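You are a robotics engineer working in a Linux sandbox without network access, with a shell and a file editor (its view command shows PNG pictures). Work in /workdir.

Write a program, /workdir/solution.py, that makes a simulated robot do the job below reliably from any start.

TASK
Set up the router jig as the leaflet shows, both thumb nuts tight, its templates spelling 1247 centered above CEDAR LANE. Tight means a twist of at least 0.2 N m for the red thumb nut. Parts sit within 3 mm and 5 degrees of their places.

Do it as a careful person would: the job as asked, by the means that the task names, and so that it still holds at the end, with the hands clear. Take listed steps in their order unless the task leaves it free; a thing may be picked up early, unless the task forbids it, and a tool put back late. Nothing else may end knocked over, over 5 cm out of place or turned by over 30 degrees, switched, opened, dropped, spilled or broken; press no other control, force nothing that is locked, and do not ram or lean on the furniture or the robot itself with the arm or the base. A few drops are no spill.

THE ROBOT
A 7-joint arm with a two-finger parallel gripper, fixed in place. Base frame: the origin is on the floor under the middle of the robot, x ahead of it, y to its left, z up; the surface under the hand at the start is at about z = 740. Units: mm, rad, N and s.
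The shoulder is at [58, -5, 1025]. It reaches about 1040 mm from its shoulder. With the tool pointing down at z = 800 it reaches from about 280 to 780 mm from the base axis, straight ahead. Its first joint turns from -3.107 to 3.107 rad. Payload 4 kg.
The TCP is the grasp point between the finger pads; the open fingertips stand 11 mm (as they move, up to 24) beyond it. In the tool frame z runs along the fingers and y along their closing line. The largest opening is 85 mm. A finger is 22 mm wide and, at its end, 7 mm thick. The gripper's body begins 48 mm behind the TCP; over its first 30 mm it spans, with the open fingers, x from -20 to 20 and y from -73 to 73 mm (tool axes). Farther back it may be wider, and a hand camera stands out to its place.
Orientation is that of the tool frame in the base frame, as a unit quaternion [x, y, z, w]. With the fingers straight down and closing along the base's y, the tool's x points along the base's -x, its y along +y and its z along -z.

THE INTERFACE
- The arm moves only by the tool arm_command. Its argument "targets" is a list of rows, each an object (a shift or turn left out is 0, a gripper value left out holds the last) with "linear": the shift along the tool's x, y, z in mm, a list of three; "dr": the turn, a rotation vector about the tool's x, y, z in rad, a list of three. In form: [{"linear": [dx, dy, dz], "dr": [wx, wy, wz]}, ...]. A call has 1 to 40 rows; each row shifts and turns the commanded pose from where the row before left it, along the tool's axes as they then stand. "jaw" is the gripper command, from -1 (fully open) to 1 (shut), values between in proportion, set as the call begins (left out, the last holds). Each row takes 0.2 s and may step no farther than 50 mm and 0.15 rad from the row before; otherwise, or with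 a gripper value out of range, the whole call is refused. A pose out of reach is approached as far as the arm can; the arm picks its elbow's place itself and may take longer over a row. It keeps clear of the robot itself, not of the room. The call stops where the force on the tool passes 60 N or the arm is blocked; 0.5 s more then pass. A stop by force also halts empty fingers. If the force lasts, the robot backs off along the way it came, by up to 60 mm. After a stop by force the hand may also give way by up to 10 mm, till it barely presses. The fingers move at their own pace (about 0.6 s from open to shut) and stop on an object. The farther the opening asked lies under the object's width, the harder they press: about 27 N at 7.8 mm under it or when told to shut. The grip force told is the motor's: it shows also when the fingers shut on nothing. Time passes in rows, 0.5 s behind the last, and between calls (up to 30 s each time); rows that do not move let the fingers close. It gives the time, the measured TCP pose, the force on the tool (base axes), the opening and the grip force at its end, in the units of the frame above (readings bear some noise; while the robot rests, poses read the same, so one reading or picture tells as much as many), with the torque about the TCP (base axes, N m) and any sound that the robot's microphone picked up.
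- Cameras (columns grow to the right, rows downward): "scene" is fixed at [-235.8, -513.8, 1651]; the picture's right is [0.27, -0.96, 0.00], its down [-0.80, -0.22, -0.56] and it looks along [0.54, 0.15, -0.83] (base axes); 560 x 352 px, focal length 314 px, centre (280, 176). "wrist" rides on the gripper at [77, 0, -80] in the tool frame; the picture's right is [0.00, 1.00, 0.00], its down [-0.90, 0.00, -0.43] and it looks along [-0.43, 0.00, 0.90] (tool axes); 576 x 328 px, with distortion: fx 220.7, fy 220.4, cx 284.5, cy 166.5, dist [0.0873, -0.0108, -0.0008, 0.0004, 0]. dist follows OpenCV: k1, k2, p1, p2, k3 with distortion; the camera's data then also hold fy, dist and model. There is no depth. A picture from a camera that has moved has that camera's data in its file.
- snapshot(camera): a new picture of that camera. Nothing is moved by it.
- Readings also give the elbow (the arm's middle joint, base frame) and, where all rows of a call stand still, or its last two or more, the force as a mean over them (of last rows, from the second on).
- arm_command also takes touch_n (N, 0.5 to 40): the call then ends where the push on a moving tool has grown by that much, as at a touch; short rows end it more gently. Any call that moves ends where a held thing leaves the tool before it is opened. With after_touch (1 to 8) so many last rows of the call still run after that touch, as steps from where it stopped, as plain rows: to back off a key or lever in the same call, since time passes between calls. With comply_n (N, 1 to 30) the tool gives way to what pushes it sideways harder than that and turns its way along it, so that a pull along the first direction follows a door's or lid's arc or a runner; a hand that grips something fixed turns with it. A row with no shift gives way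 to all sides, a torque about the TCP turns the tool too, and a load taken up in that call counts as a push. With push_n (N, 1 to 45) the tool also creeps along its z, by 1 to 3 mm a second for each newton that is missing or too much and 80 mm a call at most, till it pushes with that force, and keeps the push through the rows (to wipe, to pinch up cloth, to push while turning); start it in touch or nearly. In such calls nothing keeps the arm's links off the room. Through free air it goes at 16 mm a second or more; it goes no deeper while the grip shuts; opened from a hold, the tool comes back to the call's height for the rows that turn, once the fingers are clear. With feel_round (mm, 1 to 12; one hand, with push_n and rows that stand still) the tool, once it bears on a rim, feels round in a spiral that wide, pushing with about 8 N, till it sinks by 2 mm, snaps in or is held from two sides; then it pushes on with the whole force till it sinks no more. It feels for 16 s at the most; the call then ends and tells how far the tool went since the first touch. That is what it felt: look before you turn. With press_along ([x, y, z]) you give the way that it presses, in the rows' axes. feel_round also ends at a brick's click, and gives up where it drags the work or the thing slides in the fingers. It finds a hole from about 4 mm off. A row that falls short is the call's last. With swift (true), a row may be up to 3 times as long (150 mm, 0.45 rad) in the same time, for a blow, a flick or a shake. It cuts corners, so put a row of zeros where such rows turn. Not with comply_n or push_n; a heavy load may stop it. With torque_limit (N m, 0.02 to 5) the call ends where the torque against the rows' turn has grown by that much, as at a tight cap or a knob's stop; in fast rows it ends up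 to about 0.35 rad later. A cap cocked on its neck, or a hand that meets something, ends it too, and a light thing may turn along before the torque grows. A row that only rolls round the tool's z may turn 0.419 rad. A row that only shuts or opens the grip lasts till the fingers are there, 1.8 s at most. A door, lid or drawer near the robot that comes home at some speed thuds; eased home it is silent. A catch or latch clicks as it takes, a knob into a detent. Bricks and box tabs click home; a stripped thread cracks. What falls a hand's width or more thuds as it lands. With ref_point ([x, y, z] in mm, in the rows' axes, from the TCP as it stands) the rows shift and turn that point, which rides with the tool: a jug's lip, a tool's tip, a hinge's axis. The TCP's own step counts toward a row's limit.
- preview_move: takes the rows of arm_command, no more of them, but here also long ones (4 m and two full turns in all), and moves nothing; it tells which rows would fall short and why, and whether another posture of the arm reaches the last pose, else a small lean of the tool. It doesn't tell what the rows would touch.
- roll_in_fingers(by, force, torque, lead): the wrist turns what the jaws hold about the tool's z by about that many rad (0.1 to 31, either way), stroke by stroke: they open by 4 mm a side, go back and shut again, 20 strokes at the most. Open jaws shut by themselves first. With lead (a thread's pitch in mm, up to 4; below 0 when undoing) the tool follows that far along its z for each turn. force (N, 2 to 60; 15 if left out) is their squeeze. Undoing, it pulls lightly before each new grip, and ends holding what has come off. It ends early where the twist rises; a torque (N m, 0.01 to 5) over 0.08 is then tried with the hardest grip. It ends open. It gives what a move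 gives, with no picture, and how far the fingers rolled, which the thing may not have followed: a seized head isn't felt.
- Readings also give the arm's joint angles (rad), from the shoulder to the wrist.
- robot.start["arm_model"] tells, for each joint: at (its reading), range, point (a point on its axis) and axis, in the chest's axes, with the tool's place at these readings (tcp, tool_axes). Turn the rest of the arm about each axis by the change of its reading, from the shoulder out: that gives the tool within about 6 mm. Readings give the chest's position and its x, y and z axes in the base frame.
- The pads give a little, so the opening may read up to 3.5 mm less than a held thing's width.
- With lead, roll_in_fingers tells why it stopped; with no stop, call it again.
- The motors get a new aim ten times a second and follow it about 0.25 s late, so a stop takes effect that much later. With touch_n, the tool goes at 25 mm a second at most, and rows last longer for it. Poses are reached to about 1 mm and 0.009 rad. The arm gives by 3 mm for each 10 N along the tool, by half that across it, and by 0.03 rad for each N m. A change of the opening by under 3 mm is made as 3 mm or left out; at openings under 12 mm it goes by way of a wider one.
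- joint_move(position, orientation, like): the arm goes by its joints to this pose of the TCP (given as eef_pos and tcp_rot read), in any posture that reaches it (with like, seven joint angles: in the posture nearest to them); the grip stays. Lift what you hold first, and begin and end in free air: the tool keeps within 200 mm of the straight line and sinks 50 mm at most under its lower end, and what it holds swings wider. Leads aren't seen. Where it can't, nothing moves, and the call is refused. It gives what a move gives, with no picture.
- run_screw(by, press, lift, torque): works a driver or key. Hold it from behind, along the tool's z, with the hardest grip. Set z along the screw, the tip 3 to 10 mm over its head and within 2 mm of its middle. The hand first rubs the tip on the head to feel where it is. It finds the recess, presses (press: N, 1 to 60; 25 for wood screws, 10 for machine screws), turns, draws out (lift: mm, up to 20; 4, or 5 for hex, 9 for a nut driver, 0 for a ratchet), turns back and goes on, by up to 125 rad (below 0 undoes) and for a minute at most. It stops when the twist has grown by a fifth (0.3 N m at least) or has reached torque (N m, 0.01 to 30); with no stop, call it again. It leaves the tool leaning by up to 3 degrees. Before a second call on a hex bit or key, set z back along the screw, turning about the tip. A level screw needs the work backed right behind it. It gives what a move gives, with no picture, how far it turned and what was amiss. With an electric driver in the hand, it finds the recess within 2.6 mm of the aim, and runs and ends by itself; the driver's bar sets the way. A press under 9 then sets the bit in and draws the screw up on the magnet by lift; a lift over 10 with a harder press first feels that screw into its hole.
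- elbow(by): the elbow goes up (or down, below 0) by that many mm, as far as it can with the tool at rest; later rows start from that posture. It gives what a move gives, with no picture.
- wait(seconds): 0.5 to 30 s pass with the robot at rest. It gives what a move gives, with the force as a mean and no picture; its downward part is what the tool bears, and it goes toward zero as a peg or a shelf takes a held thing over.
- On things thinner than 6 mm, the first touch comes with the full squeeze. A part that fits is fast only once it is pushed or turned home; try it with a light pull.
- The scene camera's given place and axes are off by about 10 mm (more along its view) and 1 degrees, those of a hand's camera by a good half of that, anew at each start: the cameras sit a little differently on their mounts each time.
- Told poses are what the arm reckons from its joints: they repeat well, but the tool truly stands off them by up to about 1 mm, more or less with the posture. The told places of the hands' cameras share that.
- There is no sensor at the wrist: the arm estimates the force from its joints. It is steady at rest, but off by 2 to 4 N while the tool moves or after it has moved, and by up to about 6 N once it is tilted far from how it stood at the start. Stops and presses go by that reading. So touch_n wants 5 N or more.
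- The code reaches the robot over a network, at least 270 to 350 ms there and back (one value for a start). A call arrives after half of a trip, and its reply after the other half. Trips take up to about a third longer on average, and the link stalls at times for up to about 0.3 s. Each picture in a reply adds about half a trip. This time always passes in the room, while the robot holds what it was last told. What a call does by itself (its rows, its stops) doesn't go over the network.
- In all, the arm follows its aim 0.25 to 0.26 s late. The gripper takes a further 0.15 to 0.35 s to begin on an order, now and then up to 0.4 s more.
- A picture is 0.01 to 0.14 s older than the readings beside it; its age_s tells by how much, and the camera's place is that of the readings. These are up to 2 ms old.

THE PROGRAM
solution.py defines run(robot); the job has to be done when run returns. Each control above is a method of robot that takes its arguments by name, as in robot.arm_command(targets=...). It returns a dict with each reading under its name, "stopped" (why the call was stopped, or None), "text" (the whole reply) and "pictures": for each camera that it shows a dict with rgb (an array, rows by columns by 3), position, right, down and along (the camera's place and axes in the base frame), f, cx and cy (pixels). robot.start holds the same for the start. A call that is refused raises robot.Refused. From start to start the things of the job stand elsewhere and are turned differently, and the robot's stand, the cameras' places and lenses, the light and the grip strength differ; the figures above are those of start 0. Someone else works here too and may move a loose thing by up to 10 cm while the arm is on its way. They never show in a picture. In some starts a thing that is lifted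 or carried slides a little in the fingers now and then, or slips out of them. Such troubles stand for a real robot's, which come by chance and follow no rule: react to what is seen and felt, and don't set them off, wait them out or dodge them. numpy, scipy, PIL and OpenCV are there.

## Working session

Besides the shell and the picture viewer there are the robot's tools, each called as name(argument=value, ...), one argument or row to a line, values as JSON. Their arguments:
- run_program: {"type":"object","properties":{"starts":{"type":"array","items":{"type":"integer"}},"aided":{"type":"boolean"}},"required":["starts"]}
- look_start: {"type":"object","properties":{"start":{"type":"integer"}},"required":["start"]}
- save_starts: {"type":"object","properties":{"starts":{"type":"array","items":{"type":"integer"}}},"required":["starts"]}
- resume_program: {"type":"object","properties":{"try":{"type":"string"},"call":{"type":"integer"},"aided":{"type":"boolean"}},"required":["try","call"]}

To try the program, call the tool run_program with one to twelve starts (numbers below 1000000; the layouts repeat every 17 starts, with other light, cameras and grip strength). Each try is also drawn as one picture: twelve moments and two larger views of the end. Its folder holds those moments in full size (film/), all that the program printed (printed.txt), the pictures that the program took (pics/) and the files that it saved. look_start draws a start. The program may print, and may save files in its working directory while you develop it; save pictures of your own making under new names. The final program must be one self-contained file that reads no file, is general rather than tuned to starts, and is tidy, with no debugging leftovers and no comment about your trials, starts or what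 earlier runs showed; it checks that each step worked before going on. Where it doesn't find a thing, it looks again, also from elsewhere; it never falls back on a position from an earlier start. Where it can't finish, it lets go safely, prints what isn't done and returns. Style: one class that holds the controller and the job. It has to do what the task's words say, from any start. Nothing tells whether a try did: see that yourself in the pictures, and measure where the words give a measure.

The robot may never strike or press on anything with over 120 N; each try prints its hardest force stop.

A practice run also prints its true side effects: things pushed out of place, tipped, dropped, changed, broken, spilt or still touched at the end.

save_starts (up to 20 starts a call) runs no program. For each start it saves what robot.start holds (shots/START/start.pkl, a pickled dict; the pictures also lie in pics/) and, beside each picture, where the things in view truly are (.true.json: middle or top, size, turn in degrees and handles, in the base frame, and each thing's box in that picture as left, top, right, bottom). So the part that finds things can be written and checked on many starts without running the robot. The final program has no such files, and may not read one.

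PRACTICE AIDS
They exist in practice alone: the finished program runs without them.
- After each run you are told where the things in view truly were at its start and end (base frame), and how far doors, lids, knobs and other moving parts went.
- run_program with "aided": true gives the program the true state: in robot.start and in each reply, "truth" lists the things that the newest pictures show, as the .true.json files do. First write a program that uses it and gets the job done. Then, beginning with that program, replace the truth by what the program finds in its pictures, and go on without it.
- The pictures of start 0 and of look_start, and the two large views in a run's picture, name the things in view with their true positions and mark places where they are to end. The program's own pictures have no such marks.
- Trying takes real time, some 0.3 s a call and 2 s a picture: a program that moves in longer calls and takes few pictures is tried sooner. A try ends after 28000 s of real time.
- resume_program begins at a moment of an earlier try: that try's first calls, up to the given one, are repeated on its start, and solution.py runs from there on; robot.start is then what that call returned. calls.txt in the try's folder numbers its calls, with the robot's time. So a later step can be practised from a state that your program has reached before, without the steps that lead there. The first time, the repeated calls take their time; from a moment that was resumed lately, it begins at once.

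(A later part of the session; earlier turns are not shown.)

```bash
cd /workdir; cat src/a_head.py src/b_init.py
```

```text
"""Set up the router letter jig: rails, clamp bars, thumb nuts, then 1247 above CEDAR LANE.

Poses are 4 x 4 matrices in mm. A part's frame lies in the middle of its top face, with z up and y
along the line on which it is gripped. The jig's frame lies in the middle of the bed, level with the
tops of its end blocks, with x along the writing and y toward the leaflet.
"""
from contextlib import suppress
from functools import lru_cache
from itertools import product
from types import SimpleNamespace as Record

import cv2
import numpy as np
from scipy.optimize import least_squares
from scipy.spatial.transform import Rotation

# The words, each with its row (1 is nearer the leaflet) and its first column.
WORDS = (("1247", 1, 3), ("CEDAR", -1, 0), ("LANE", -1, 6))

THICK, RAIL_TOP = 10.0, 11.0  # rails, bars and templates are equally thick
POST_X, POST_Y, STUD_TOP, DOWEL_TOP, BOARD_WIDTH = 205.0, 60.0, 33.0, 20.0, 148.0
PIN_Y, PIN_HEIGHT, PIN_PITCH = 17.0, 7.0, 36.0
COLUMNS = PIN_PITCH * (np.arange(10) - 4.5)
NUT_RADIUS, NUT_HEIGHT, THREAD_PITCH, THREAD_LENGTH = 12.5, 15.0, 1.0, 6.0
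TABLE_Z, JIG_HEIGHT, MAT_HEIGHT = 740.0, 38.0, 8.0
JIG_BASE = ((-230, -95, -JIG_HEIGHT), (230, 95, -20))  # two corners

GRIP_DEPTH = 8.5  # of the fingertips under a part's top
CRUISE = STUD_TOP + 14  # the hand and what it holds travel this high over the jig
HOVER = 40.0  # the hand takes its last look from this far short of a grip
NEAR, FAR = 160.0, 260.0  # heights of the camera for close and for wide views
TOUCH, TIGHT = 6.0, 0.4  # N, N m
SLACK = 2.0  # a part is felt to be seated up to this far over its place
FIRM_DEPTH = 5.0  # a shallower grip only serves to draw a part to a better place
DETOUR = 8.0  # the cost of a grip with which a part can only be set aside
LEANS = (-0.5, 0.95)  # how far the hand can lean just over the bench, camera down and camera up
MOST_ROLL = 0.7  # how far it can roll sideways there
STROKE = (-0.5, np.pi / 2 - 0.5)  # the hand's leans before and after it gives a template a quarter turn
SPAN = 540.0  # the hand stays this near the middle of the jig: furniture may stand past the mats
WIDE_OPEN = 85.0
LEVEL = (20, 20, 3, .0003, .01, .1)  # how far off the pose of something that lies level may be


def shape(size, tint, faces=((0, 0),), thick=THICK, holes=(), bore=0.0, pegs=(), peg_tint=-.5, wall_tint=.5):
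    """A kind of thing: level faces of that size, with holes, and round pegs (x, y, foot, top, radius, rounding).

    A tint is a mix of R, G, B in which a face or peg stands out from what lies behind it, or a face from its walls.
    """
    return Record(size=size, tint=np.reshape(tint, (-1, 3)).astype(float), faces=faces, thick=thick, holes=holes,
                  bore=bore, pegs=np.reshape(pegs, (-1, 6)).astype(float), peg_tint=peg_tint, wall_tint=wall_tint)


GREY, PIN_HOLES = [(-1.5, 0, 1.5), (-.25, -.25, -.25), (.15, .15, .15)], [(0, -21.5), (0, 21.5)]
SHAPES = {
    "bed": shape((452, 170), (1, 0, -1), thick=JIG_HEIGHT, peg_tint=(-1, 0, 1),
                 pegs=[(x, y, 10, DOWEL_TOP if y else STUD_TOP, 3, 1)
                       for x in (-POST_X, POST_X) for y in (-POST_Y, 0, POST_Y)]),
    "wide rail": shape((440, 43), (-.4, 0, 1), holes=[(-POST_X, 0), (POST_X, 0)], bore=3.5,
                       pegs=[(x, y, 0, PIN_HEIGHT, 2, 2) for x in COLUMNS for y in (-PIN_Y, PIN_Y)]),
    "narrow rail": shape((440, 14), (-.4, 0, 1), holes=[(-POST_X, 0), (POST_X, 0)], bore=3.5,
                         pegs=[(x, 0, 0, PIN_HEIGHT, 2, 2) for x in COLUMNS]),
    "clamp bar": shape((150, 24), GREY, holes=[(-POST_Y, 0), (0, 0), (POST_Y, 0)], bore=3.3),
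    "thumb nut": shape((2 * NUT_RADIUS,) * 2, (0, 0, 0), faces=(), thick=NUT_HEIGHT, holes=[(0, 0)], bore=3,
                       pegs=[(0, 0, -9.5, 0, NUT_RADIUS, 1), (0, 0, -NUT_HEIGHT, -9.5, 7.5, 0)], peg_tint=(1, -1, 0)),
    "digit": shape((34, 54), (-1, 0, 1), holes=PIN_HOLES, bore=2.5),
    "letter": shape((34, 54), (1, 0, -1), holes=PIN_HOLES, bore=2.5),
    "back": shape((34, 54), GREY, holes=PIN_HOLES, bore=2.5, wall_tint=1.5 * np.eye(3)),  # a template, face down
}
RAILS, TEMPLATES = ("wide rail", "narrow rail"), ("digit", "letter", "back")
STOCK = {"wide rail": 1, "narrow rail": 2, "clamp bar": 2, "thumb nut": 2}
RIM, HOLE, PEG = range(3)  # the sorts of edge

# The strokes cut into the templates, as runs of x, y in mm.
GLYPHS = {
    "1": [(3.5, 13, 3.5, -13), (2.5, 12, -3, 6.5)],
    "2": [(-6.5, 10.5, -3, 12, 2, 12, 5.5, 9.5, 6.2, 5, 4, 0, -6.5, -11.7, 6.5, -11.7)],
    "4": [(4.5, 13, 4.5, -13), (-1, 7.5, -7.8, -5.3, -1, -5.5), (5, -5.5, 7.8, -5.5)],
    "5": [(5, 12, -5, 12, -6.2, 0), (-1.5, 2, 2, 1.5, 5.5, -1.5, 6.2, -6, 4, -10.5, -1, -12, -6.3, -10.3)],
    "7": [(-6.5, 12, 6, 12, -3.5, -13)],
    "A": [(-9.2, -13, 0, 12.5, 9.2, -13), (-1.2, -6.2, 1.2, -6.2)],
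    "C": [(-.7, 11.7, -3, 10.5, -6, 6, -7, 0, -6, -6, -3, -10.5, -.7, -11.7), (4.2, 11.5, 6.5, 10.3),
          (4.2, -11.5, 6.5, -10.3)],
    "D": [(-8.7, 13, -8.7, -13), (-3, 12, 2, 11.5, 6.5, 8, 8.8, 2, 8.8, -2, 6.5, -8, 2, -11.5, -3, -12)],
    "E": [(-6.2, 13, -6.2, -13), (-.5, 12, 6, 12), (-.5, 0, 5, 0), (-.5, -12, 6, -12)],
    "L": [(-6.2, 13, -6.2, -11.7, 6.5, -11.7)],
    "M": [(-9.5, -13, -9.5, 13), (-8, 12, -2.3, -6.5), (2.3, -6.5, 8, 12), (9.5, 13, 9.5, -13)],
    "N": [(-7.5, 13, -7.5, -13), (-1.9, 5.5, 6.5, -12), (7.5, 13, 7.5, -13)],
    "R": [(-7, 13, -7, -13), (-1.2, 12, 2, 11.5, 5.3, 8.5, 5.8, 4, 3.5, -.5, -1.2, -2), (0, -2, 6.5, -13)],
}


class Failed(Exception):
    """A step that did not work."""


# ---------------------------------------------------------------------------------------- geometry

def frame(position=(0, 0, 0), turn=(0, 0, 0)):
    """A pose from a position and a rotation vector or matrix."""
    pose = np.eye(4)
    turn = np.array(turn, float)
    pose[:3, :3] = turn if turn.ndim == 2 else cv2.Rodrigues(turn)[0]
    pose[:3, 3] = position
    return pose


def flat(x=0.0, y=0.0, z=0.0, yaw=0.0):
    return frame((x, y, z), (0, 0, yaw))


def inverse(pose):
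    return frame(-pose[:3, 3] @ pose[:3, :3], pose[:3, :3].T)


def carry(pose, points):
    return np.asarray(points, float) @ pose[:3, :3].T + pose[:3, 3]


def turn_of(pose):
    return Rotation.from_matrix(pose[:3, :3]).as_rotvec()


def nudged(pose, shift=(0, 0, 0), turn=(0, 0, 0)):
    """The pose shifted along, and turned in place about, the base's axes."""
    return frame(pose[:3, 3] + shift, frame(turn=turn)[:3, :3] @ pose[:3, :3])


def yaw_of(pose):
    return np.arctan2(pose[1, 0], pose[0, 0])


def gap(pose, other):
    return norm(pose[:3, 3] - other[:3, 3])


def wrap(angle):
    return (angle + np.pi) % (2 * np.pi) - np.pi


def norm(vectors):
    return np.linalg.norm(vectors, axis=-1)


def squared_up(axes):
    """The rotation nearest to three rounded axes."""
    u, _, vt = np.linalg.svd(np.array(axes, float).T)
    return u @ vt


def grid(xs, ys, z=0.0):
    x, y = np.meshgrid(xs, ys)
    return np.stack([x, y, np.full_like(x, z, dtype=float)], -1)


def ring(centre, radius, count):
    """Points on a level circle, and their outward normals."""
    angles = np.arange(count) * 2 * np.pi / count
    normals = np.stack([np.cos(angles), np.sin(angles), 0 * angles], -1)
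    return np.array([*centre, 0.0]) + radius * normals, normals


def between(start, end, pace=20.0):
    """Poses on the straight way to the end, a row apart."""
    shift, turn = end[:3, 3] - start[:3, 3], turn_of(end @ inverse(start))
    count = int(max(norm(shift) / pace, norm(turn) / 0.14)) + 1
    return [nudged(start, part * shift, part * turn) for part in np.arange(1, count + 1) / count]


def route(*corners):
    """Rows from corner to corner, with a row of rest at each; legs too short to matter are left out."""
    rows = []
    for corner in corners[1:]:
        start = rows[-1] if rows else corners[0]
        if gap(start, corner) > 2:
            rows += between(start, corner) + [corner]
    return rows


def skin(box, spacing):
    """Points on the faces of a box that is given by two corners."""
    axes = [np.linspace(low, high, int((high - low) / spacing) + 2) for low, high in zip(*box)]
    points = np.stack(np.meshgrid(*axes), -1).reshape(-1, 3)
    return points[np.any((points == box[0]) | (points == box[1]), 1)]


# ------------------------------------------------------------------------------------------ shapes

def face_edges(kind):
    """The level edges of a thing, clear of its corners: rows of point, outward normal and sort."""
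    form, rows = SHAPES[kind], []
    for middle in form.faces:
        for axis, side in product((0, 1), (-1, 1)):
            reach, normal = form.size[1 - axis] / 2 - 3, side * np.eye(3)[axis]
            places = np.linspace(-reach, reach, int(4 * reach ** 0.6))
            if kind == "bed" and axis == 1:  # between the end blocks lies the narrower work board
                rows += [[x, side * BOARD_WIDTH / 2, 0, *normal, RIM] for x in np.linspace(-178, 178, 90)]
                places = np.add.outer((-POST_X, POST_X), np.linspace(-16, 16, 20)).ravel()
            rows += [[*((*middle, 0) + normal * form.size[axis] / 2 + place * np.eye(3)[1 - axis]), *normal, RIM]
                     for place in places]
    for middle in form.holes:
        rows += [[*point, *-normal, HOLE] for point, normal in zip(*ring(middle, form.bore, 16))]
    return np.array(rows)


def peg_outline(peg, eye):
    """The outline of a round peg as seen from the eye: rows of point, outward normal and sort."""
    x, y, foot, top, radius, rounding = peg
    points, normals = ring((x, y), radius, int(4 + 4 * radius))
    facing, rows = np.sum((eye - points) * normals, 1), []
    for z, up, bevel in ((top, 1, rounding), (foot, -1, 0)):
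        outward = normals * abs(eye[2] - z) + np.outer(np.abs(facing), (0, 0, up))
        outward /= norm(outward)[:, None]
        rim = points + (0, 0, z) + bevel * (outward - normals - (0, 0, up))
        rows += list(np.c_[rim, outward, np.full(len(rim), PEG)][(facing > 0) != ((eye[2] - z) * up > 0)])
    away = np.array([x - eye[0], y - eye[1]])
    if norm(away) > 2 * radius:
        for side, z in product((-1, 1), np.linspace(foot, top - rounding, 5)[1:-1]):
            angle = np.arctan2(away[1], away[0]) + side * np.arccos(-radius / norm(away))
            cos, sin = np.cos(angle), np.sin(angle)
            rows.append([x + radius * cos, y + radius * sin, z, cos, sin, 0, PEG])
    return np.reshape(rows, (-1, 7))


def upper_edges(kind, pose):
    """The long edges of what faces upward on a rail or bar that has rolled: rows of point, outward normal and sort."""
    length, width = SHAPES[kind].size
    return np.array([[x, side * width / 2, (up - 1) * THICK / 2 - 0.01, 0, 0.7 * side, 0.7 * up, RIM]
                     for side, up in product((-1, 1), (-1, 1)) if (side * pose[2, 1] > 0.5) != (up * pose[2, 2] > 0.5)
                     for x in np.linspace(3 - length / 2, length / 2 - 3, 90)])


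def edges_in_view(kind, eye, pose):
    """The edges of a thing that show well from the eye: rows of point, outward normal and sort."""
    def steep(edges, reach):
        return edges[norm(edges[:, :3] - eye) < reach]

    pegs = SHAPES[kind].pegs
    outlines = [peg_outline(peg, eye) for peg in pegs]
    if kind in RAILS and on_edge(pose):
        holes = steep(EDGES[kind][EDGES[kind][:, 6] == HOLE], 1.7 * eye[2])
        return steep(np.vstack([upper_edges(kind, pose), holes, *outlines]), 1.7 * eye @ pose[2, :3])
    if kind != "thumb nut":
        edges = steep(np.vstack([EDGES[kind], *outlines]), 1.7 * eye[2])
        if kind == "clamp bar":  # its walls look like its top, so the foot of a wall in view stands in for the rim
            edges[(edges[:, 6] == RIM) & (np.sum((eye - edges[:, :3]) * edges[:, 3:6], 1) > 0), 2] = -THICK
        return edges
    rows = [steep(EDGES[kind], 3 * eye[2]), steep(EDGES[kind] - NUT_HEIGHT * np.eye(7)[2], -3 * eye[2])]
    for outline, (_, _, foot, top, radius, _) in zip(outlines, pegs[::-1]):  # knob and collar hide each other
        rays = outline[:, :3] + np.arange(-30, 30)[:, None, None] * (outline[:, :3] - eye) / norm(eye)
        hidden = (norm(rays[..., :2]) < radius + 1) & (rays[..., 2] > foot - 0.5) & (rays[..., 2] < top + 0.5)
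        rows.append(outline[~hidden.any(0)])
    return np.vstack(rows)


def solid_boxes(kind):
    """Boxes, as two corners each, that hold a thing's body and then its pegs."""
    form = SHAPES[kind]
    x, y = np.divide(form.size, 2)
    return np.array([((-x, -y, -form.thick), (x, y, 0))] + [JIG_BASE] * (kind == "bed")
                    + [((x - r, y - r, min(foot, 0)), (x + r, y + r, top)) for x, y, foot, top, r, _ in form.pegs])


def has_colour(kind, colours):
    """Which of the colours may be those of such a part."""
    red, green, blue = np.moveaxis(colours, -1, 0)
    if kind == "thumb nut":
        return (red > 1.1 * green + 20) & (np.abs(green - blue) < 0.2 * (red - green))
    if kind in ("digit", "letter"):
        warmth = (red - blue) / (colours.max(-1) + 1)
        return warmth < -0.15 if kind == "digit" else warmth > 0.3
    return np.ptp(colours, axis=-1) < 0.25 * (colours.max(-1) + 10)


def lightness(kind, colours):
    """A measure in which a part's top is lighter than its holes; the holes in a grey back show their colour."""
    return colours.min(-1) if kind == "back" else colours.max(-1)


def on_edge(pose):
    """Whether a part has rolled well over about its length."""
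    return abs(pose[2, 1]) > 0.5


def holes_of(part):
    return carry(part.pose, [(*hole, 0) for hole in SHAPES[part.kind].holes])


def corners_of(part):
    return carry(part.pose, list(product(*BOXES[part.kind][0].T)))


def levelled(kind, pose):
    """The pose without any slope of under 3 mm across the part, and along which of x and y that leaves it level."""
    if kind == "thumb nut":
        pose = pose @ flat(yaw=np.arctan2(-pose[2, 1], -pose[2, 0]))
    level = (np.abs(pose[2, :2]) * SHAPES[kind].size < 3) & (abs(pose[2, 2]) > 0.8)
    x, y = pose[2, :2] * level * np.sign(pose[2, 2])
    return pose @ frame(turn=(-y, x, 0)), level


def between_pads(grip, kind, share=1.0):
    """A part's pose in the tool frame, brought by that share to where the two pads square and centre it."""
    side = grip[:3, np.abs(grip[1, :3]).argmax()]
    turn = np.cross(side, (0, np.sign(side[1]), 0))
    if kind == "thumb nut":
        turn = grip[1, 2] * np.cross((0, 1, 0), grip[:3, 2])
    grip = nudged(grip, turn=share * turn)
    return nudged(grip, (0, -share * carry(grip, (0, 0, -THICK / 2))[1], 0))


def uprighted(grip, kind):
    """A part's pose in the tool frame, turned as far as it would be left tipped when the hand sets it down."""
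    if abs(grip[1, 2]) > 0.7:  # it is held by its faces, and will fall flat about its far edge
        side = np.sign(grip[2, 1])
        edge = np.array([0, side * SHAPES[kind].size[1] / 2, -THICK])
        return grip @ frame(edge, (side * (np.pi / 2 - MOST_ROLL), 0, 0)) @ frame(-edge)
    lean = np.arctan2(grip[0, 2], -grip[2, 2])
    return nudged(grip, turn=(0, lean - np.clip(lean, *LEANS), 0))


def glyph_face(strokes):
    """A template's face, 1 where it is solid, at 2 pixels a mm over x -14 .. 14 and y -25 .. 25."""
    face = np.full((408, 232), 255, np.uint8)
    for stroke in strokes:
        run = np.round(np.reshape(stroke, (-1, 2)) * 8 + (115.5, 203.5)).astype(np.int32)
        cv2.polylines(face, [run], False, 0, 28)
    face[:97] = face[311:] = 255
    for row in (32, 376):
        cv2.circle(face, (116, row), 20, 0, -1)
    return cv2.GaussianBlur(face.astype(np.float32) / 255, (0, 0), 5)[4::4, 4::4]


def fingertip(opening):
    """How far the fingertips stand beyond the TCP."""
    return float(np.interp(opening, (0, 20, 30, 42, 55, 64, 75, 85), (24, 24, 23.5, 22.3, 20, 18, 14.8, 11)))


def hand_boxes(opening):
    """Boxes in the tool frame, as two corners each, that hold the two fingers, then their links and the palm."""
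    half, tip = opening / 2, fingertip(opening)
    boxes = [((-11.3, side * (half - .3), tip - 40), (11.3, side * (half + 7.3), tip + .3)) for side in (-1, 1)]
    for side in (-1, 1):
        boxes += [((-14, side * (half + 6), tip - 45), (14, side * (half + 16), tip - 20)),
                  ((-20, side * (half + 2), -70), (20, side * (half / 2 + 58), tip - 38))]
    return np.sort(np.array(boxes + [((-20, -45, -80), (20, 45, -48))], float), axis=1)


@lru_cache(maxsize=None)
def hand_points(opening):
    """Points on the hand, its camera and the wrist, in the tool frame."""
    boxes = hand_boxes(opening)
    behind = np.array([((40, -48, -115), (102, 48, -68)), ((-48, -48, -300), (48, 48, -80))], float)
    return np.vstack([skin(box, spacing) for some, spacing in ((boxes[:2], 3), (boxes[2:], 9), (behind, 25))
                      for box in some])


def like_turns(kind):
    """The turns about z that leave a part looking the same."""
    return (0.0,) if kind in TEMPLATES else ANY_TURN if kind == "thumb nut" else (0.0, np.pi)


def righting_grip(part, hold, width, cost=0.0):
    """A grip by which to set a part aside; the more upright the hand, and in the end the part, the better."""
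    left, lean = norm(turn_of(hold @ uprighted(inverse(hold), part.kind))), norm((part.pose @ hold)[:2, 2])
    return Record(hold=hold, width=width, opening=width + 10, depth=GRIP_DEPTH, aside=True,
                  cost=DETOUR + cost + 20 * left + 4 * lean)


def nut_grips(part):
    """The ways to grip a nut that has tipped over; a leaning hand shifts till its lower corner clears the bench."""
    width, middle, up = 2 * NUT_RADIUS, carry(part.pose, (0, 0, -THICK / 2)), part.pose[:3, 2]
    height, holds = THICK / 2 * abs(up[2]) + NUT_RADIUS * norm(up[:2]), []
    for turn, lean in product(ANY_TURN + np.arctan2(up[1], up[0]), np.linspace(*LEANS, 15)):
        shift = max(0.0, 1.2 + 3 * np.cos(lean) + 11.3 * np.sin(abs(lean)) - height) / np.sin(lean)
        tips = flat(*middle, turn) @ FINGERS_DOWN @ frame(turn=(0, lean, 0)) @ frame((shift, 0, 3))
        holds.append(inverse(part.pose) @ tips @ frame((0, 0, -fingertip(width))))
    return [righting_grip(part, hold, width) for hold in holds if abs(hold[2, 1]) < 0.2]


def edge_grips(part):
    """The ways to grip a rail or bar by the two faces of the long edge that is uppermost."""
    edge = frame((0, 0, -THICK / 2), (-np.sign(part.pose[2, 1]) * np.pi / 2, 0, 0))
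    return [righting_grip(part, edge @ flat(0, shift, SHAPES[part.kind].size[1] / 2 - depth, turn) @ FINGERS_DOWN
                          @ frame(turn=(0, lean, 0)) @ frame((0, 0, -fingertip(THICK))), THICK, abs(shift) / 2 - depth)
            for turn, lean, shift, depth in product((0, np.pi), (0, .3), (0, 4, -4), (8, 6))]


def pin_grips(part):
    """The ways to lift a rail by the middle two pins of a row; a leaning hand takes them with its lower corner."""
    width, ways = PIN_PITCH + 4, []
    slants = [(0, shift) for shift in (0, 4, -4, 8, -8)] + [(lean, 7 * np.sign(lean)) for lean in (.3, -.3, .6, -.6)]
    for row, turn, (lean, shift) in product(set(SHAPES[part.kind].pegs[:, 1]), ANY_TURN[3::6], slants):
        tips = flat(0, row, 1.2 + (11.3 - abs(shift)) * np.sin(abs(lean)), turn) @ FINGERS_DOWN
        hold = tips @ frame(turn=(0, lean, 0)) @ frame((shift, 0, -fingertip(width)))
        ways.append(righting_grip(part, hold, width, 0.1 * abs(shift) + 6 * abs(lean)))
    return ways


def leaning(height, lean):
    """The tool's pose on a template, with the fingertips about that high over what it lies on."""
    tips = flat(z=height - THICK + 1.7) @ FINGERS_DOWN @ frame(turn=(0, lean, 0))
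    return tips @ frame((0, 0, -fingertip(SHAPES["back"].size[1])))


def grip_on(part, choice):
    """A choice of grip worked out: the tool's pose on the part, as deep as what the part lies on allows."""
    form = SHAPES[part.kind]
    width = form.size[not choice.across]
    opening = round(width * np.cos(choice.roll) + THICK * np.sin(abs(choice.roll))) + 2 * choice.play
    axes = flat(z=-THICK / 2, yaw=choice.turn) @ frame((choice.shift, 0, 0), (choice.roll, 0, 0))
    hand = FINGERS_DOWN @ frame(turn=(0, choice.lean, 0)) @ frame((0, 0, -fingertip(width)))
    tips = np.array([carry(axes @ hand, list(product((-11.3, 11.3), (side * width / 2, side * (opening / 2 + 7.3)),
                                                     [fingertip(width)]))) for side in (-1, 1)])
    under = np.clip(tips, *BOXES[part.kind][0]) * (1, 1, 0) - (0, 0, form.thick)
    depth = -tips[:, ::2, 2].min(1).max()
    lift = max(depth - GRIP_DEPTH, 1.2 + ((under - tips) @ part.pose[2, :3]).max())
    return Record(hold=axes @ flat(z=lift) @ hand, width=width, opening=opening, depth=depth - lift,
                  aside=choice.across or depth - lift < FIRM_DEPTH or part.kind == "back",
                  cost=choice.cost + DETOUR * (depth - lift < FIRM_DEPTH))


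def grip_choices(kind):
    """The ways to grip a part that lies right side up.

    The hand turns about the part's z, leans about its closing line, rolls about its own x, shifts along
    the part, and opens by some play on either side. A template may also be gripped across, to set it aside.
    """
    turns = ANY_TURN[::3] if kind in TEMPLATES else like_turns(kind)
    shifts = (0, 3, -3, 6, -6, 9, -9) if kind in TEMPLATES else (0, 12, -12, 24, -24) if kind == "clamp bar" else (0,)
    rolls = (0, .04, -.04, .08, -.08) if kind in TEMPLATES else np.arange(-6, 7) * 0.05
    choices = [Record(turn=turn, lean=lean, roll=roll, shift=shift, play=play,
                      across=kind in TEMPLATES and abs(np.sin(turn)) > 0.5)
               for turn, lean, roll, shift, play in product(turns, (0, .2, -.2, .35, .5, .65), rolls, shifts, (4, 2))]
    for choice in choices:
        choice.cost = (8 * abs(choice.lean) + 15 * abs(choice.roll) + 0.2 * abs(choice.shift) + 0.7 * (4 - choice.play)
                       + DETOUR * choice.across)
    return choices


def ways_to_grip(part):
    if part.kind == "thumb nut" and part.pose[2, 2] < 0.85:
        return nut_grips(part)
    ways = edge_grips(part) if on_edge(part.pose) and part.kind not in TEMPLATES else []
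    if ways and part.pose[2, 2] < 0.4:
        return ways
    if part.kind in RAILS:
        ways += pin_grips(part)
    return ways + [grip_on(part, choice) for choice in GRIPS[part.kind]]


HALF_TURN, ANY_TURN = flat(yaw=np.pi), np.arange(12) * np.pi / 6
ROLLS = [frame(turn=(roll, 0, 0)) for roll in (0, -.15, .15, -.3, .3)]
GRIPS = {kind: grip_choices(kind) for kind in SHAPES}
EDGES = {kind: face_edges(kind) for kind in SHAPES}
BOXES = {kind: solid_boxes(kind) for kind in SHAPES}
FACES = {sign: glyph_face(strokes) for sign, strokes in GLYPHS.items()}
FACE_POINTS = grid(np.arange(-28, 29) / 2, np.arange(-50, 51) / 2)
FINGERS_DOWN = frame(turn=(np.pi, 0, 0))  # the tool, with the camera on the side of +x


class RouterJigJob:
    """Looks, moves and does the job."""

    def __init__(self, robot):
        self.robot = robot
        self.troubles = (Failed, robot.Refused, np.linalg.LinAlgError)
        self.state = robot.start
        self.arm = robot.start["arm_model"]
        self.chest = np.array(robot.start["chest position"])
        self.aim = self.tool()  # the commanded pose, from which the next rows start
        wrist = robot.start["pictures"]["wrist"]
        camera = frame(wrist["position"], squared_up([wrist[k] for k in ("right", "down", "along")]))
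        self.mount = inverse(frame(self.state["eef_pos"], squared_up(self.arm["tool_axes"]))) @ camera
        self.mount_error = np.eye(4)  # from where the hand camera is told to be to where it is
        self.calibrated = False
        self.balance = np.ones(3, np.float32)  # the gains of red, green and blue
        self.table = TABLE_Z
        self.jig, self.jig_in_doubt = None, False
        self.loose, self.placed = [], []
        self.vacated, self.blocked = [], []  # where parts have lain, and where the fingers got no hold
        self.doubted = None  # the part that a last look has not found
        self.lost = set()  # the signs of templates that have gone astray, and so may lie face down
        self.held = None  # the part in the fingers; its grip is its pose in the tool frame
```

```bash
cd /workdir; cat src/e_job.py src/z_run.py
```

```text
    # --------------------------------------------------------------------------- choosing a grip

    def room(self, points, others):
        """The least distance from the points to the table, the bed and the other parts."""
        least = points[:, 2].min() - self.table + 3
        for other in others + [Record(kind="bed", pose=self.jig)]:
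            local, boxes = carry(inverse(other.pose), points), BOXES[other.kind]
            local = local[np.all((local > boxes[:, 0].min(0) - 6) & (local < boxes[:, 1].max(0) + 6), 1), None]
            if len(local):
                least = min(least, np.maximum(boxes[:, 0] - local, local - boxes[:, 1]).max(-1).min())
        return least

    def wrist_turn(self, tool, other):
        """How far the wrist turns between two poses of the tool."""
        return abs(wrap(yaw_of(tool) - self.bearing(tool)[0]) - wrap(yaw_of(other) - self.bearing(other)[0]))

    def best_end(self, part, way, places, others):
        """Of the places, the handiest to which a grip can bring a part among the others, and its cost."""
        hold, options = inverse(uprighted(between_pads(inverse(way.hold), part.kind), part.kind)), []
        for place in places:
            tool = place @ hold
            swing = norm(turn_of(place @ inverse(part.pose))) if part.kind in RAILS else 0.0
            cost = 0.25 * self.wrist_turn(part.pose @ way.hold, tool) + 3 * swing
            options.append((cost + 0.2 * abs(wrap(yaw_of(tool) - self.bearing(tool)[0])), place, tool))
        for cost, place, tool in sorted(options, key=lambda option: option[0]):
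            if self.within_reach(tool) and self.within_reach(nudged(tool, (0, 0, 40))):
                if self.room(carry(tool, hand_points(way.width + 7)), others) > 0.5:
                    return cost, place
        return DETOUR, None

    def plan(self, part, target):
        """Choose a grip, and the pose to bring the part to; none if it has to be set aside and taken anew."""
        places = [target @ flat(yaw=turn) for turn in like_turns(part.kind)]
        others = [other for other in self.loose + self.placed if other is not part and gap(other.pose, part.pose) < 350]
        best = Record(cost=np.inf)
        for way in sorted(ways_to_grip(part), key=lambda way: way.cost):
            if way.cost > best.cost:
                break
            tool = part.pose @ way.hold
            failures = sum(gap(tool, tried) < 30 and abs(tool[:3, 1] @ tried[:3, 1]) > 0.9 for tried in self.blocked)
            way.cost += (0.8 * (GRIP_DEPTH - way.depth) + 0.25 * self.wrist_turn(self.aim, tool)
                         + 0.2 * self.overhang(tool @ frame((0, 0, -HOVER)), way.opening) + 5 * failures)
            if way.cost > best.cost or way.depth < 3:
                continue
            way.cost += 3 * max(0.0, 2 - self.room(carry(tool, hand_points(way.opening)), others))
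            if way.cost < best.cost and self.within_reach(tool) and self.within_reach(tool @ frame((0, 0, -HOVER))):
                extra, way.target = (0.0, None) if way.aside else self.best_end(part, way, places, self.placed)
                way.cost += extra + 4 * max(0.0, 0.25 - self.posture(tool)[1])
                best = min(best, way, key=lambda option: option.cost)
        if best.cost == np.inf:
            raise Failed("the arm does not reach it")
        return best

    # ---------------------------------------------------------------------------- handling a part

    def find(self, step):
        """The nearest loose part for a step; if none is known the bench is searched, and again from elsewhere."""
        def known():
            return [part for part in self.loose if (part.sign or part.kind) == (step.sign or step.kind)]

        views, stops = [], [(x, y + shift, -20, height, heading)
                            for shift, height, heading in ((0, FAR, np.pi / 2), (-40, 200, 0))
                            for y, way in ((-150, 1), (30, -1), (-280, 1)) for x in way * np.linspace(-480, 480, 9)]
        while stops and not known():
            with suppress(*self.troubles):
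                views = views[-4 * (step.kind in RAILS) or len(views):] + [self.look_over(*stops.pop(0))]
                self.note(views)
        return min(known(), key=lambda part: gap(part.pose, self.jig @ step.place), default=None)

    def shows(self, part, fitted, view):
        """Whether it is the part that has been fitted."""
        if part.kind == "clamp bar":  # any long edge may pass for one of its own
            return fitted.sure and fitted.shares[HOLE] > 0.3
        return fitted.sure and (not part.sign or self.read_glyph(part.kind, fitted.pose, view)[1] == part.sign)

    def locate(self, part):
        """Measure a loose part from two sides, and its neighbours with it; if it is gone, see where it has got to."""
        for height, turn in ((NEAR, 0), (NEAR + 30, np.pi / 2)):
            views = self.look_twice(part, height, turn)
            fitted = self.measure(part.kind, part.pose, views)
            if self.shows(part, fitted, views[-1]):
                part.pose = fitted.pose
                self.note(views, part.pose[2, 3])
                self.loose = [other for other in self.loose
                              if not (self.alike(other, part) and other.sign == part.sign)] + [part]
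                return
        self.loose = [other for other in self.loose if other is not part]
        self.look_around(part)
        raise Failed("it is no longer where it was")

    def check_place(self, step):
        """See whether a part has fallen onto its pegs, which fill its holes and so hide it from a search."""
        part = Record(kind=step.kind, sign=step.sign, pose=self.jig @ step.place)
        if step.kind != "thumb nut" and not any(self.alike(other, part) for other in self.loose):
            views = self.look_twice(part, NEAR)
            fitted = self.measure(part.kind, part.pose, views)
            part.pose = fitted.pose
            if self.shows(part, fitted, views[-1]) and self.colour_share(part.kind, part.pose, views) > 0.8:
                self.loose.append(part)

    def approach(self, part, way):
        """Bring the open fingers round a part, after a last look at it."""
        self.travel(part.pose @ way.hold @ frame((0, 0, -HOVER)), way.opening)
        view = self.snapshot()
        fitted = self.fit(part.kind, part.pose, [view], (6, 4, 3, 2, 1.5), (5, 5, .03, .0003, .0003, .1))
        if self.shows(part, fitted, view):
            part.pose = part.pose if on_edge(part.pose) else fitted.pose
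        elif part is not self.doubted:
            self.doubted = part
            raise Failed("it is not seen under the hand")
        grasp = part.pose @ way.hold
        met = self.follow(between(self.aim, grasp @ frame((0, 0, -THICK - PIN_HEIGHT)), 15), touch_n=2 * TOUCH)
        rest = between(self.aim, nudged(self.aim, grasp[:3, 3] - self.tool()[:3, 3]), 3)
        if met or self.follow(rest, touch_n=TOUCH):
            short = gap(self.tool(), grasp)
            self.follow(between(self.aim, self.aim @ frame((0, 0, -2))))
            if short > min(3.0, way.depth - 2):
                self.blocked.append(grasp)
                raise Failed("the fingers met something")

    def pick(self, part, way):
        """Grip the part round which the fingers stand, and lift it a little."""
        self.set_opening(0)
        if not -4 < self.state["width"] - way.width < 2.5:
            self.set_opening(way.opening)
            self.blocked.append(self.aim)
            raise Failed("the fingers did not close on it")
        grip = between_pads(inverse(self.tool()) @ part.pose, part.kind)
        self.held = Record(kind=part.kind, sign=part.sign, grip=grip, way=way)
        self.loose = [other for other in self.loose if other is not part]
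        if not way.aside:
            self.vacated.append(flat(*part.pose[:3, 3], yaw_of(part.pose)))
        self.move(between(self.aim, nudged(self.aim, (0, 0, 15)), 5))

    def in_hand(self):
        """The held part, where it is now."""
        return Record(kind=self.held.kind, sign=self.held.sign, pose=self.tool() @ self.held.grip)

    def holding(self):
        return self.state["width"] > self.held.way.width - 4

    def check_grip(self):
        """See how the held part lies in the fingers; it can pivot and slide in them, but not upward."""
        if not self.holding():
            raise Failed("it slipped out of the fingers")
        held, view = self.held, self.snapshot()
        for sag in (2, .01):
            spread = (1, .5, sag / 3, .0003, .05, .0003) if held.kind == "thumb nut" else (3, .5, sag, .0003, .05, .005)
            fitted = self.fit(held.kind, view.tool @ held.grip, [view], (8, 5, 3, 2, 1.5), spread)
            if fitted.pose[2, 3] < (view.tool @ held.grip)[2, 3] + 0.3:
                break
        if not fitted.sure:
            raise Failed("it is not seen in the fingers")
        held.grip = between_pads(inverse(view.tool) @ fitted.pose, held.kind, 0.5)

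    def release(self):
        """Open the fingers and lift them off the part; gives the part."""
        part, width, self.held = self.in_hand(), self.held.way.width, None
        self.loose.append(part)
        self.set_opening(width + 7)
        self.move(between(self.aim, nudged(self.aim @ frame((0, 0, -20)), (0, 0, 20)), 10))
        return part

    def lower(self, depth):
        """Go down that far, or till something is touched."""
        self.follow(between(self.aim, nudged(self.aim, (0, 0, -depth)), 2.5), touch_n=TOUCH)

    def set_aside(self):
        """Lay the held part down where a part has lain before and there is room, or else between the bed's posts."""
        held, others = self.held, self.loose + self.placed
        lanes = [(self.jig @ flat(0, y, THICK), 4) for y in (-42, -30)]
        for spot, margin in [(spot, 14) for spot in self.vacated] + lanes:
            margins = skin(BOXES[held.kind][0] + ((-margin, -margin, 5), (margin, margin, 0)), 4)
            places = [spot @ flat(yaw=turn) for turn in (like_turns(held.kind) if held.kind in RAILS else ANY_TURN)]
            places = [place for place in places if self.room(carry(place, margins), others) > 0
                      and (held.kind != "back" or self.can_turn_over(place, self.loose))]
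            way = Record(hold=inverse(held.grip), width=held.way.width)
            place = self.best_end(self.in_hand(), way, places, others)[1]
            if place is not None:
                self.travel(place @ flat(z=20) @ inverse(uprighted(held.grip, held.kind)))
                self.lower(place[2, 3] + 20 - THICK - self.table)
                return self.release()
        raise Failed("there is no room to put it down")

    def can_turn_over(self, pose, others):
        tools = [pose @ leaning(height, lean) for height, lean in product((10, 45), STROKE)]
        return all(self.within_reach(tool) and self.room(carry(tool, hand_points(64)), others + self.placed) > 2
                   for tool in tools)

    def turn_over(self, part):
        """Turn a template face up where it lies, in two strokes by way of its long edge."""
        self.locate(part)
        others = [other for other in self.loose if other is not part]
        spot = max((part.pose, part.pose @ HALF_TURN), key=lambda pose: self.can_turn_over(pose, others))
        breadth, length = SHAPES[part.kind].size
        way = Record(width=length, opening=length + 8, depth=GRIP_DEPTH, aside=True)
        for height in (THICK / 2, breadth / 2):
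            self.travel(spot @ leaning(height + 30, STROKE[0]), way.opening)
            self.lower(30)
            self.pick(part, way)
            self.move(between(self.aim, spot @ leaning(40, STROKE[1])))
            self.lower(31)
            part = self.release()
        self.look_around(part)

    def draw_in(self):
        """Shift a part on which the fingers have little hold to a freer place close by, nearer the robot."""
        part, others = self.in_hand(), self.loose + self.placed
        top = carry(part.pose, skin(BOXES[part.kind][0] * (1, 1, 0), 6)) - (0, 0, 15)

        def merit(shift):
            room = min(self.room(top + share * shift, others) for share in (0.5, 1))
            reached = self.within_reach(nudged(self.aim, shift))
            return min(room, 6) + 0.1 * shift @ self.inward(part.pose) + 50 * reached

        self.move(between(self.aim, nudged(self.aim, max(ring((0, 0), 40, 12)[0], key=merit)), 5))
        self.lower(self.in_hand().pose[2, 3] - THICK - self.table)
        self.release()

    def recover(self):
        """Put down what is still in the fingers, or see where it fell."""
        if not self.holding():
            part, self.held = self.in_hand(), None
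            self.look_around(part)
        elif self.held.way.depth < FIRM_DEPTH:
            self.draw_in()
        elif self.held.kind == "back":
            self.turn_over(self.set_aside())
        else:
            self.set_aside()

    # ---------------------------------------------------------------------------- fitting the parts

    def line_up(self, target, entry):
        """Hold the part just over the pegs that it is to go on, whose tops are entry above its underside."""
        over = target @ flat(z=entry + 5)
        self.travel(over @ inverse(self.held.grip))
        self.check_grip()
        self.settle(over @ inverse(self.held.grip), np.abs(SHAPES[self.held.kind].holes).max(), 0.35)

    def feel_round(self, width):
        """Press down lightly and feel about for a way in."""
        self.call("arm_command", targets=[{}] * 10, push_n=10, feel_round=width,
                  press_along=(-self.tool()[2, :3]).tolist())
        self.aim, self.jig_in_doubt = self.tool(), True

    def insert(self, target, entry, slack):
        """Lower the held part onto its pegs, feeling for them where it catches."""
        def left():
            return self.in_hand().pose[2, 3] - target[2, 3]

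        self.line_up(target, entry)
        sunk, widths = np.inf, [2, 2, 3, 4]
        while widths:
            before = left()
            self.lower(before + 0.5) if sunk > 2 else self.feel_round(widths.pop(0))
            if left() > slack or not self.holding():
                self.check_grip()
            if left() < slack:
                return self.release()
            sunk = before - left()
        self.move(between(self.aim, target @ flat(z=entry + 20) @ inverse(self.held.grip), 3))
        self.check_grip()
        raise Failed("it does not go onto its pegs")

    def sits(self, part, step, slack):
        """Whether a part is seen to lie the right way round with its holes on their pegs, and not too high."""
        holes = np.array([(*hole, 0) for hole in SHAPES[part.kind].holes])
        on_seat = inverse(self.jig @ step.place) @ part.pose
        offsets = [carry(on_seat @ flat(yaw=turn), holes) - holes for turn in like_turns(part.kind)]
        return part.pose[2, 2] > 0.9 and any(norm(offset[:, :2]).max() < step.play and -5 < offset[:, 2].min()
                                             and offset[:, 2].max() < slack + 1 for offset in offsets)

    def bring(self, step, slack):
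        """Get a part onto its pegs, and look to see that it is; what goes wrong on the way is done over."""
        trouble = None
        for _ in range(20):
            try:
                if self.held:
                    self.recover()
                if self.jig_in_doubt:
                    self.check_jig()
                if trouble:
                    self.check_place(step)
                part = self.find(step)
                if part is None:
                    trouble = "it is nowhere to be seen"
                    break
                self.locate(part)
                if part.kind == step.kind and self.sits(part, step, slack):
                    return part
                way = self.plan(part, self.jig @ step.place)
                self.approach(part, way)
                self.pick(part, way)
                if way.target is not None:
                    self.insert(way.target, step.entry, slack)
            except self.troubles as reason:
                trouble = reason
        raise Failed(trouble or "it does not sit on its pegs")

    def turn_nut(self, nut):
        """Run a nut down its stud and give it a last twist with the hardest grip; gives whether it resisted."""
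        width = 2 * NUT_RADIUS
        height = self.jig[2, 3] + RAIL_TOP + THICK + 4 + fingertip(width)
        grasp = flat(*nut.pose[:2, 3], height, self.bearing(nut.pose)[0]) @ FINGERS_DOWN
        self.travel(grasp, width + 12)
        self.jig_in_doubt = True
        for _ in range(4):
            self.settle(grasp, NUT_RADIUS, 0.5)
            stopped = self.call("roll_in_fingers", by=15, lead=THREAD_PITCH, torque=TIGHT)
            self.aim = self.tool()
            grasp = frame(grasp[:3, 3], self.aim[:3, :3])
            if stopped:
                break
        self.set_opening(0)
        resisted = self.follow([self.aim @ flat(yaw=turn) for turn in np.arange(1, 13) * 0.04], torque_limit=0.25)
        self.set_opening(width + 12)
        self.move(between(self.aim, nudged(self.aim, (0, 0, 40)), 10))
        return any("torque" in reason or "N m" in reason for reason in (stopped, resisted) if reason)

    def screw_on(self, step):
        """Set a nut on its stud and turn it till it is tight and seen to be down on its bar."""
        tight = False
        for _ in range(5):
            nut = self.bring(step, THREAD_LENGTH + SLACK)
            if tight and self.sits(nut, step, SLACK):
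                return nut
            with suppress(*self.troubles):
                tight = self.turn_nut(nut)
        raise Failed("it does not get tight")

    def install(self, step):
        step.part = self.screw_on(step) if step.kind == "thumb nut" else self.bring(step, SLACK)
        self.loose = [other for other in self.loose if other is not step.part]
        self.placed.append(step.part)
        self.blocked = []

    # -------------------------------------------------------------------------------------- the job

    @staticmethod
    def steps():
        """The parts in the leaflet's order: each one's place, and how far its pegs stand above its underside."""
        def step(kind, x, y, z, peg_top, yaw=0.0, sign=None):
            return Record(kind=kind, sign=sign, place=flat(x, y, z, yaw), part=None,
                          entry=peg_top - z + SHAPES[kind].thick, play=6 if kind == "thumb nut" else 2)

        return ([step("wide rail", 0, 0, RAIL_TOP, STUD_TOP)]
                + [step("narrow rail", 0, y, RAIL_TOP, DOWEL_TOP) for y in (POST_Y, -POST_Y)]
                + [step("clamp bar", x, 0, RAIL_TOP + THICK, STUD_TOP, np.pi / 2) for x in (-POST_X, POST_X)]
                + [step("thumb nut", x, 0, RAIL_TOP + THICK + NUT_HEIGHT, STUD_TOP) for x in (-POST_X, POST_X)]
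                + [step("digit" if sign.isdigit() else "letter", x, row * (POST_Y + PIN_Y) / 2, RAIL_TOP + THICK,
                        RAIL_TOP + THICK, sign=sign)
                   for word, row, first in WORDS for sign, x in zip(word, COLUMNS[first:])])

    def check_all(self, steps):
        """Look over the templates once more; one that does not sit is done again."""
        views = [self.look_over(x, 0, RAIL_TOP, NEAR + 30, np.pi / 2) for x in (-140, -50, 50, 140)]
        for step in steps:
            if step.sign:
                nearest = sorted(views, key=lambda view: gap(self.eye(view), step.part.pose))[:2]
                fitted = self.measure(step.kind, step.part.pose, nearest)
                if not (fitted.sure and self.sits(Record(kind=step.kind, pose=fitted.pose), step, SLACK)):
                    self.placed = [other for other in self.placed if other is not step.part]
                    self.loose.append(step.part)
                    step.part = None
                    self.install(step)

    def stand_clear(self):
        """Put down whatever is held, and lift the hand away."""
        if self.held and self.holding():
            with suppress(*self.troubles):
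                self.set_aside()
        if self.held and self.holding():
            with suppress(*self.troubles):
                self.lower(self.aim[2, 3] - self.table)
                self.release()
        self.follow(between(self.aim, nudged(self.aim, (0, 0, max(0.0, self.table + 220 - self.aim[2, 3])))))

    def get_bearings(self):
        """Survey the bench, if need be again from other heights."""
        for rise in (0, 30):
            with suppress(*self.troubles):
                return self.survey(rise)
        return self.survey(-15)

    def work(self):
        steps = []
        try:
            self.get_bearings()
            steps = self.steps()
            for step in steps:
                self.install(step)
            self.check_all(steps)
        except self.troubles as trouble:
            left = ", ".join(f"{step.kind} {step.sign or ''}".strip() for step in steps if step.part is None)
            print(f"Stopped, as {trouble}. Not done: {left or ('the last check' if steps else 'the whole job')}.")
        else:
            print("The jig is set up: 1247 above CEDAR LANE, both nuts tight.")
        self.stand_clear()


def run(robot):
    RouterJigJob(robot).work()
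```

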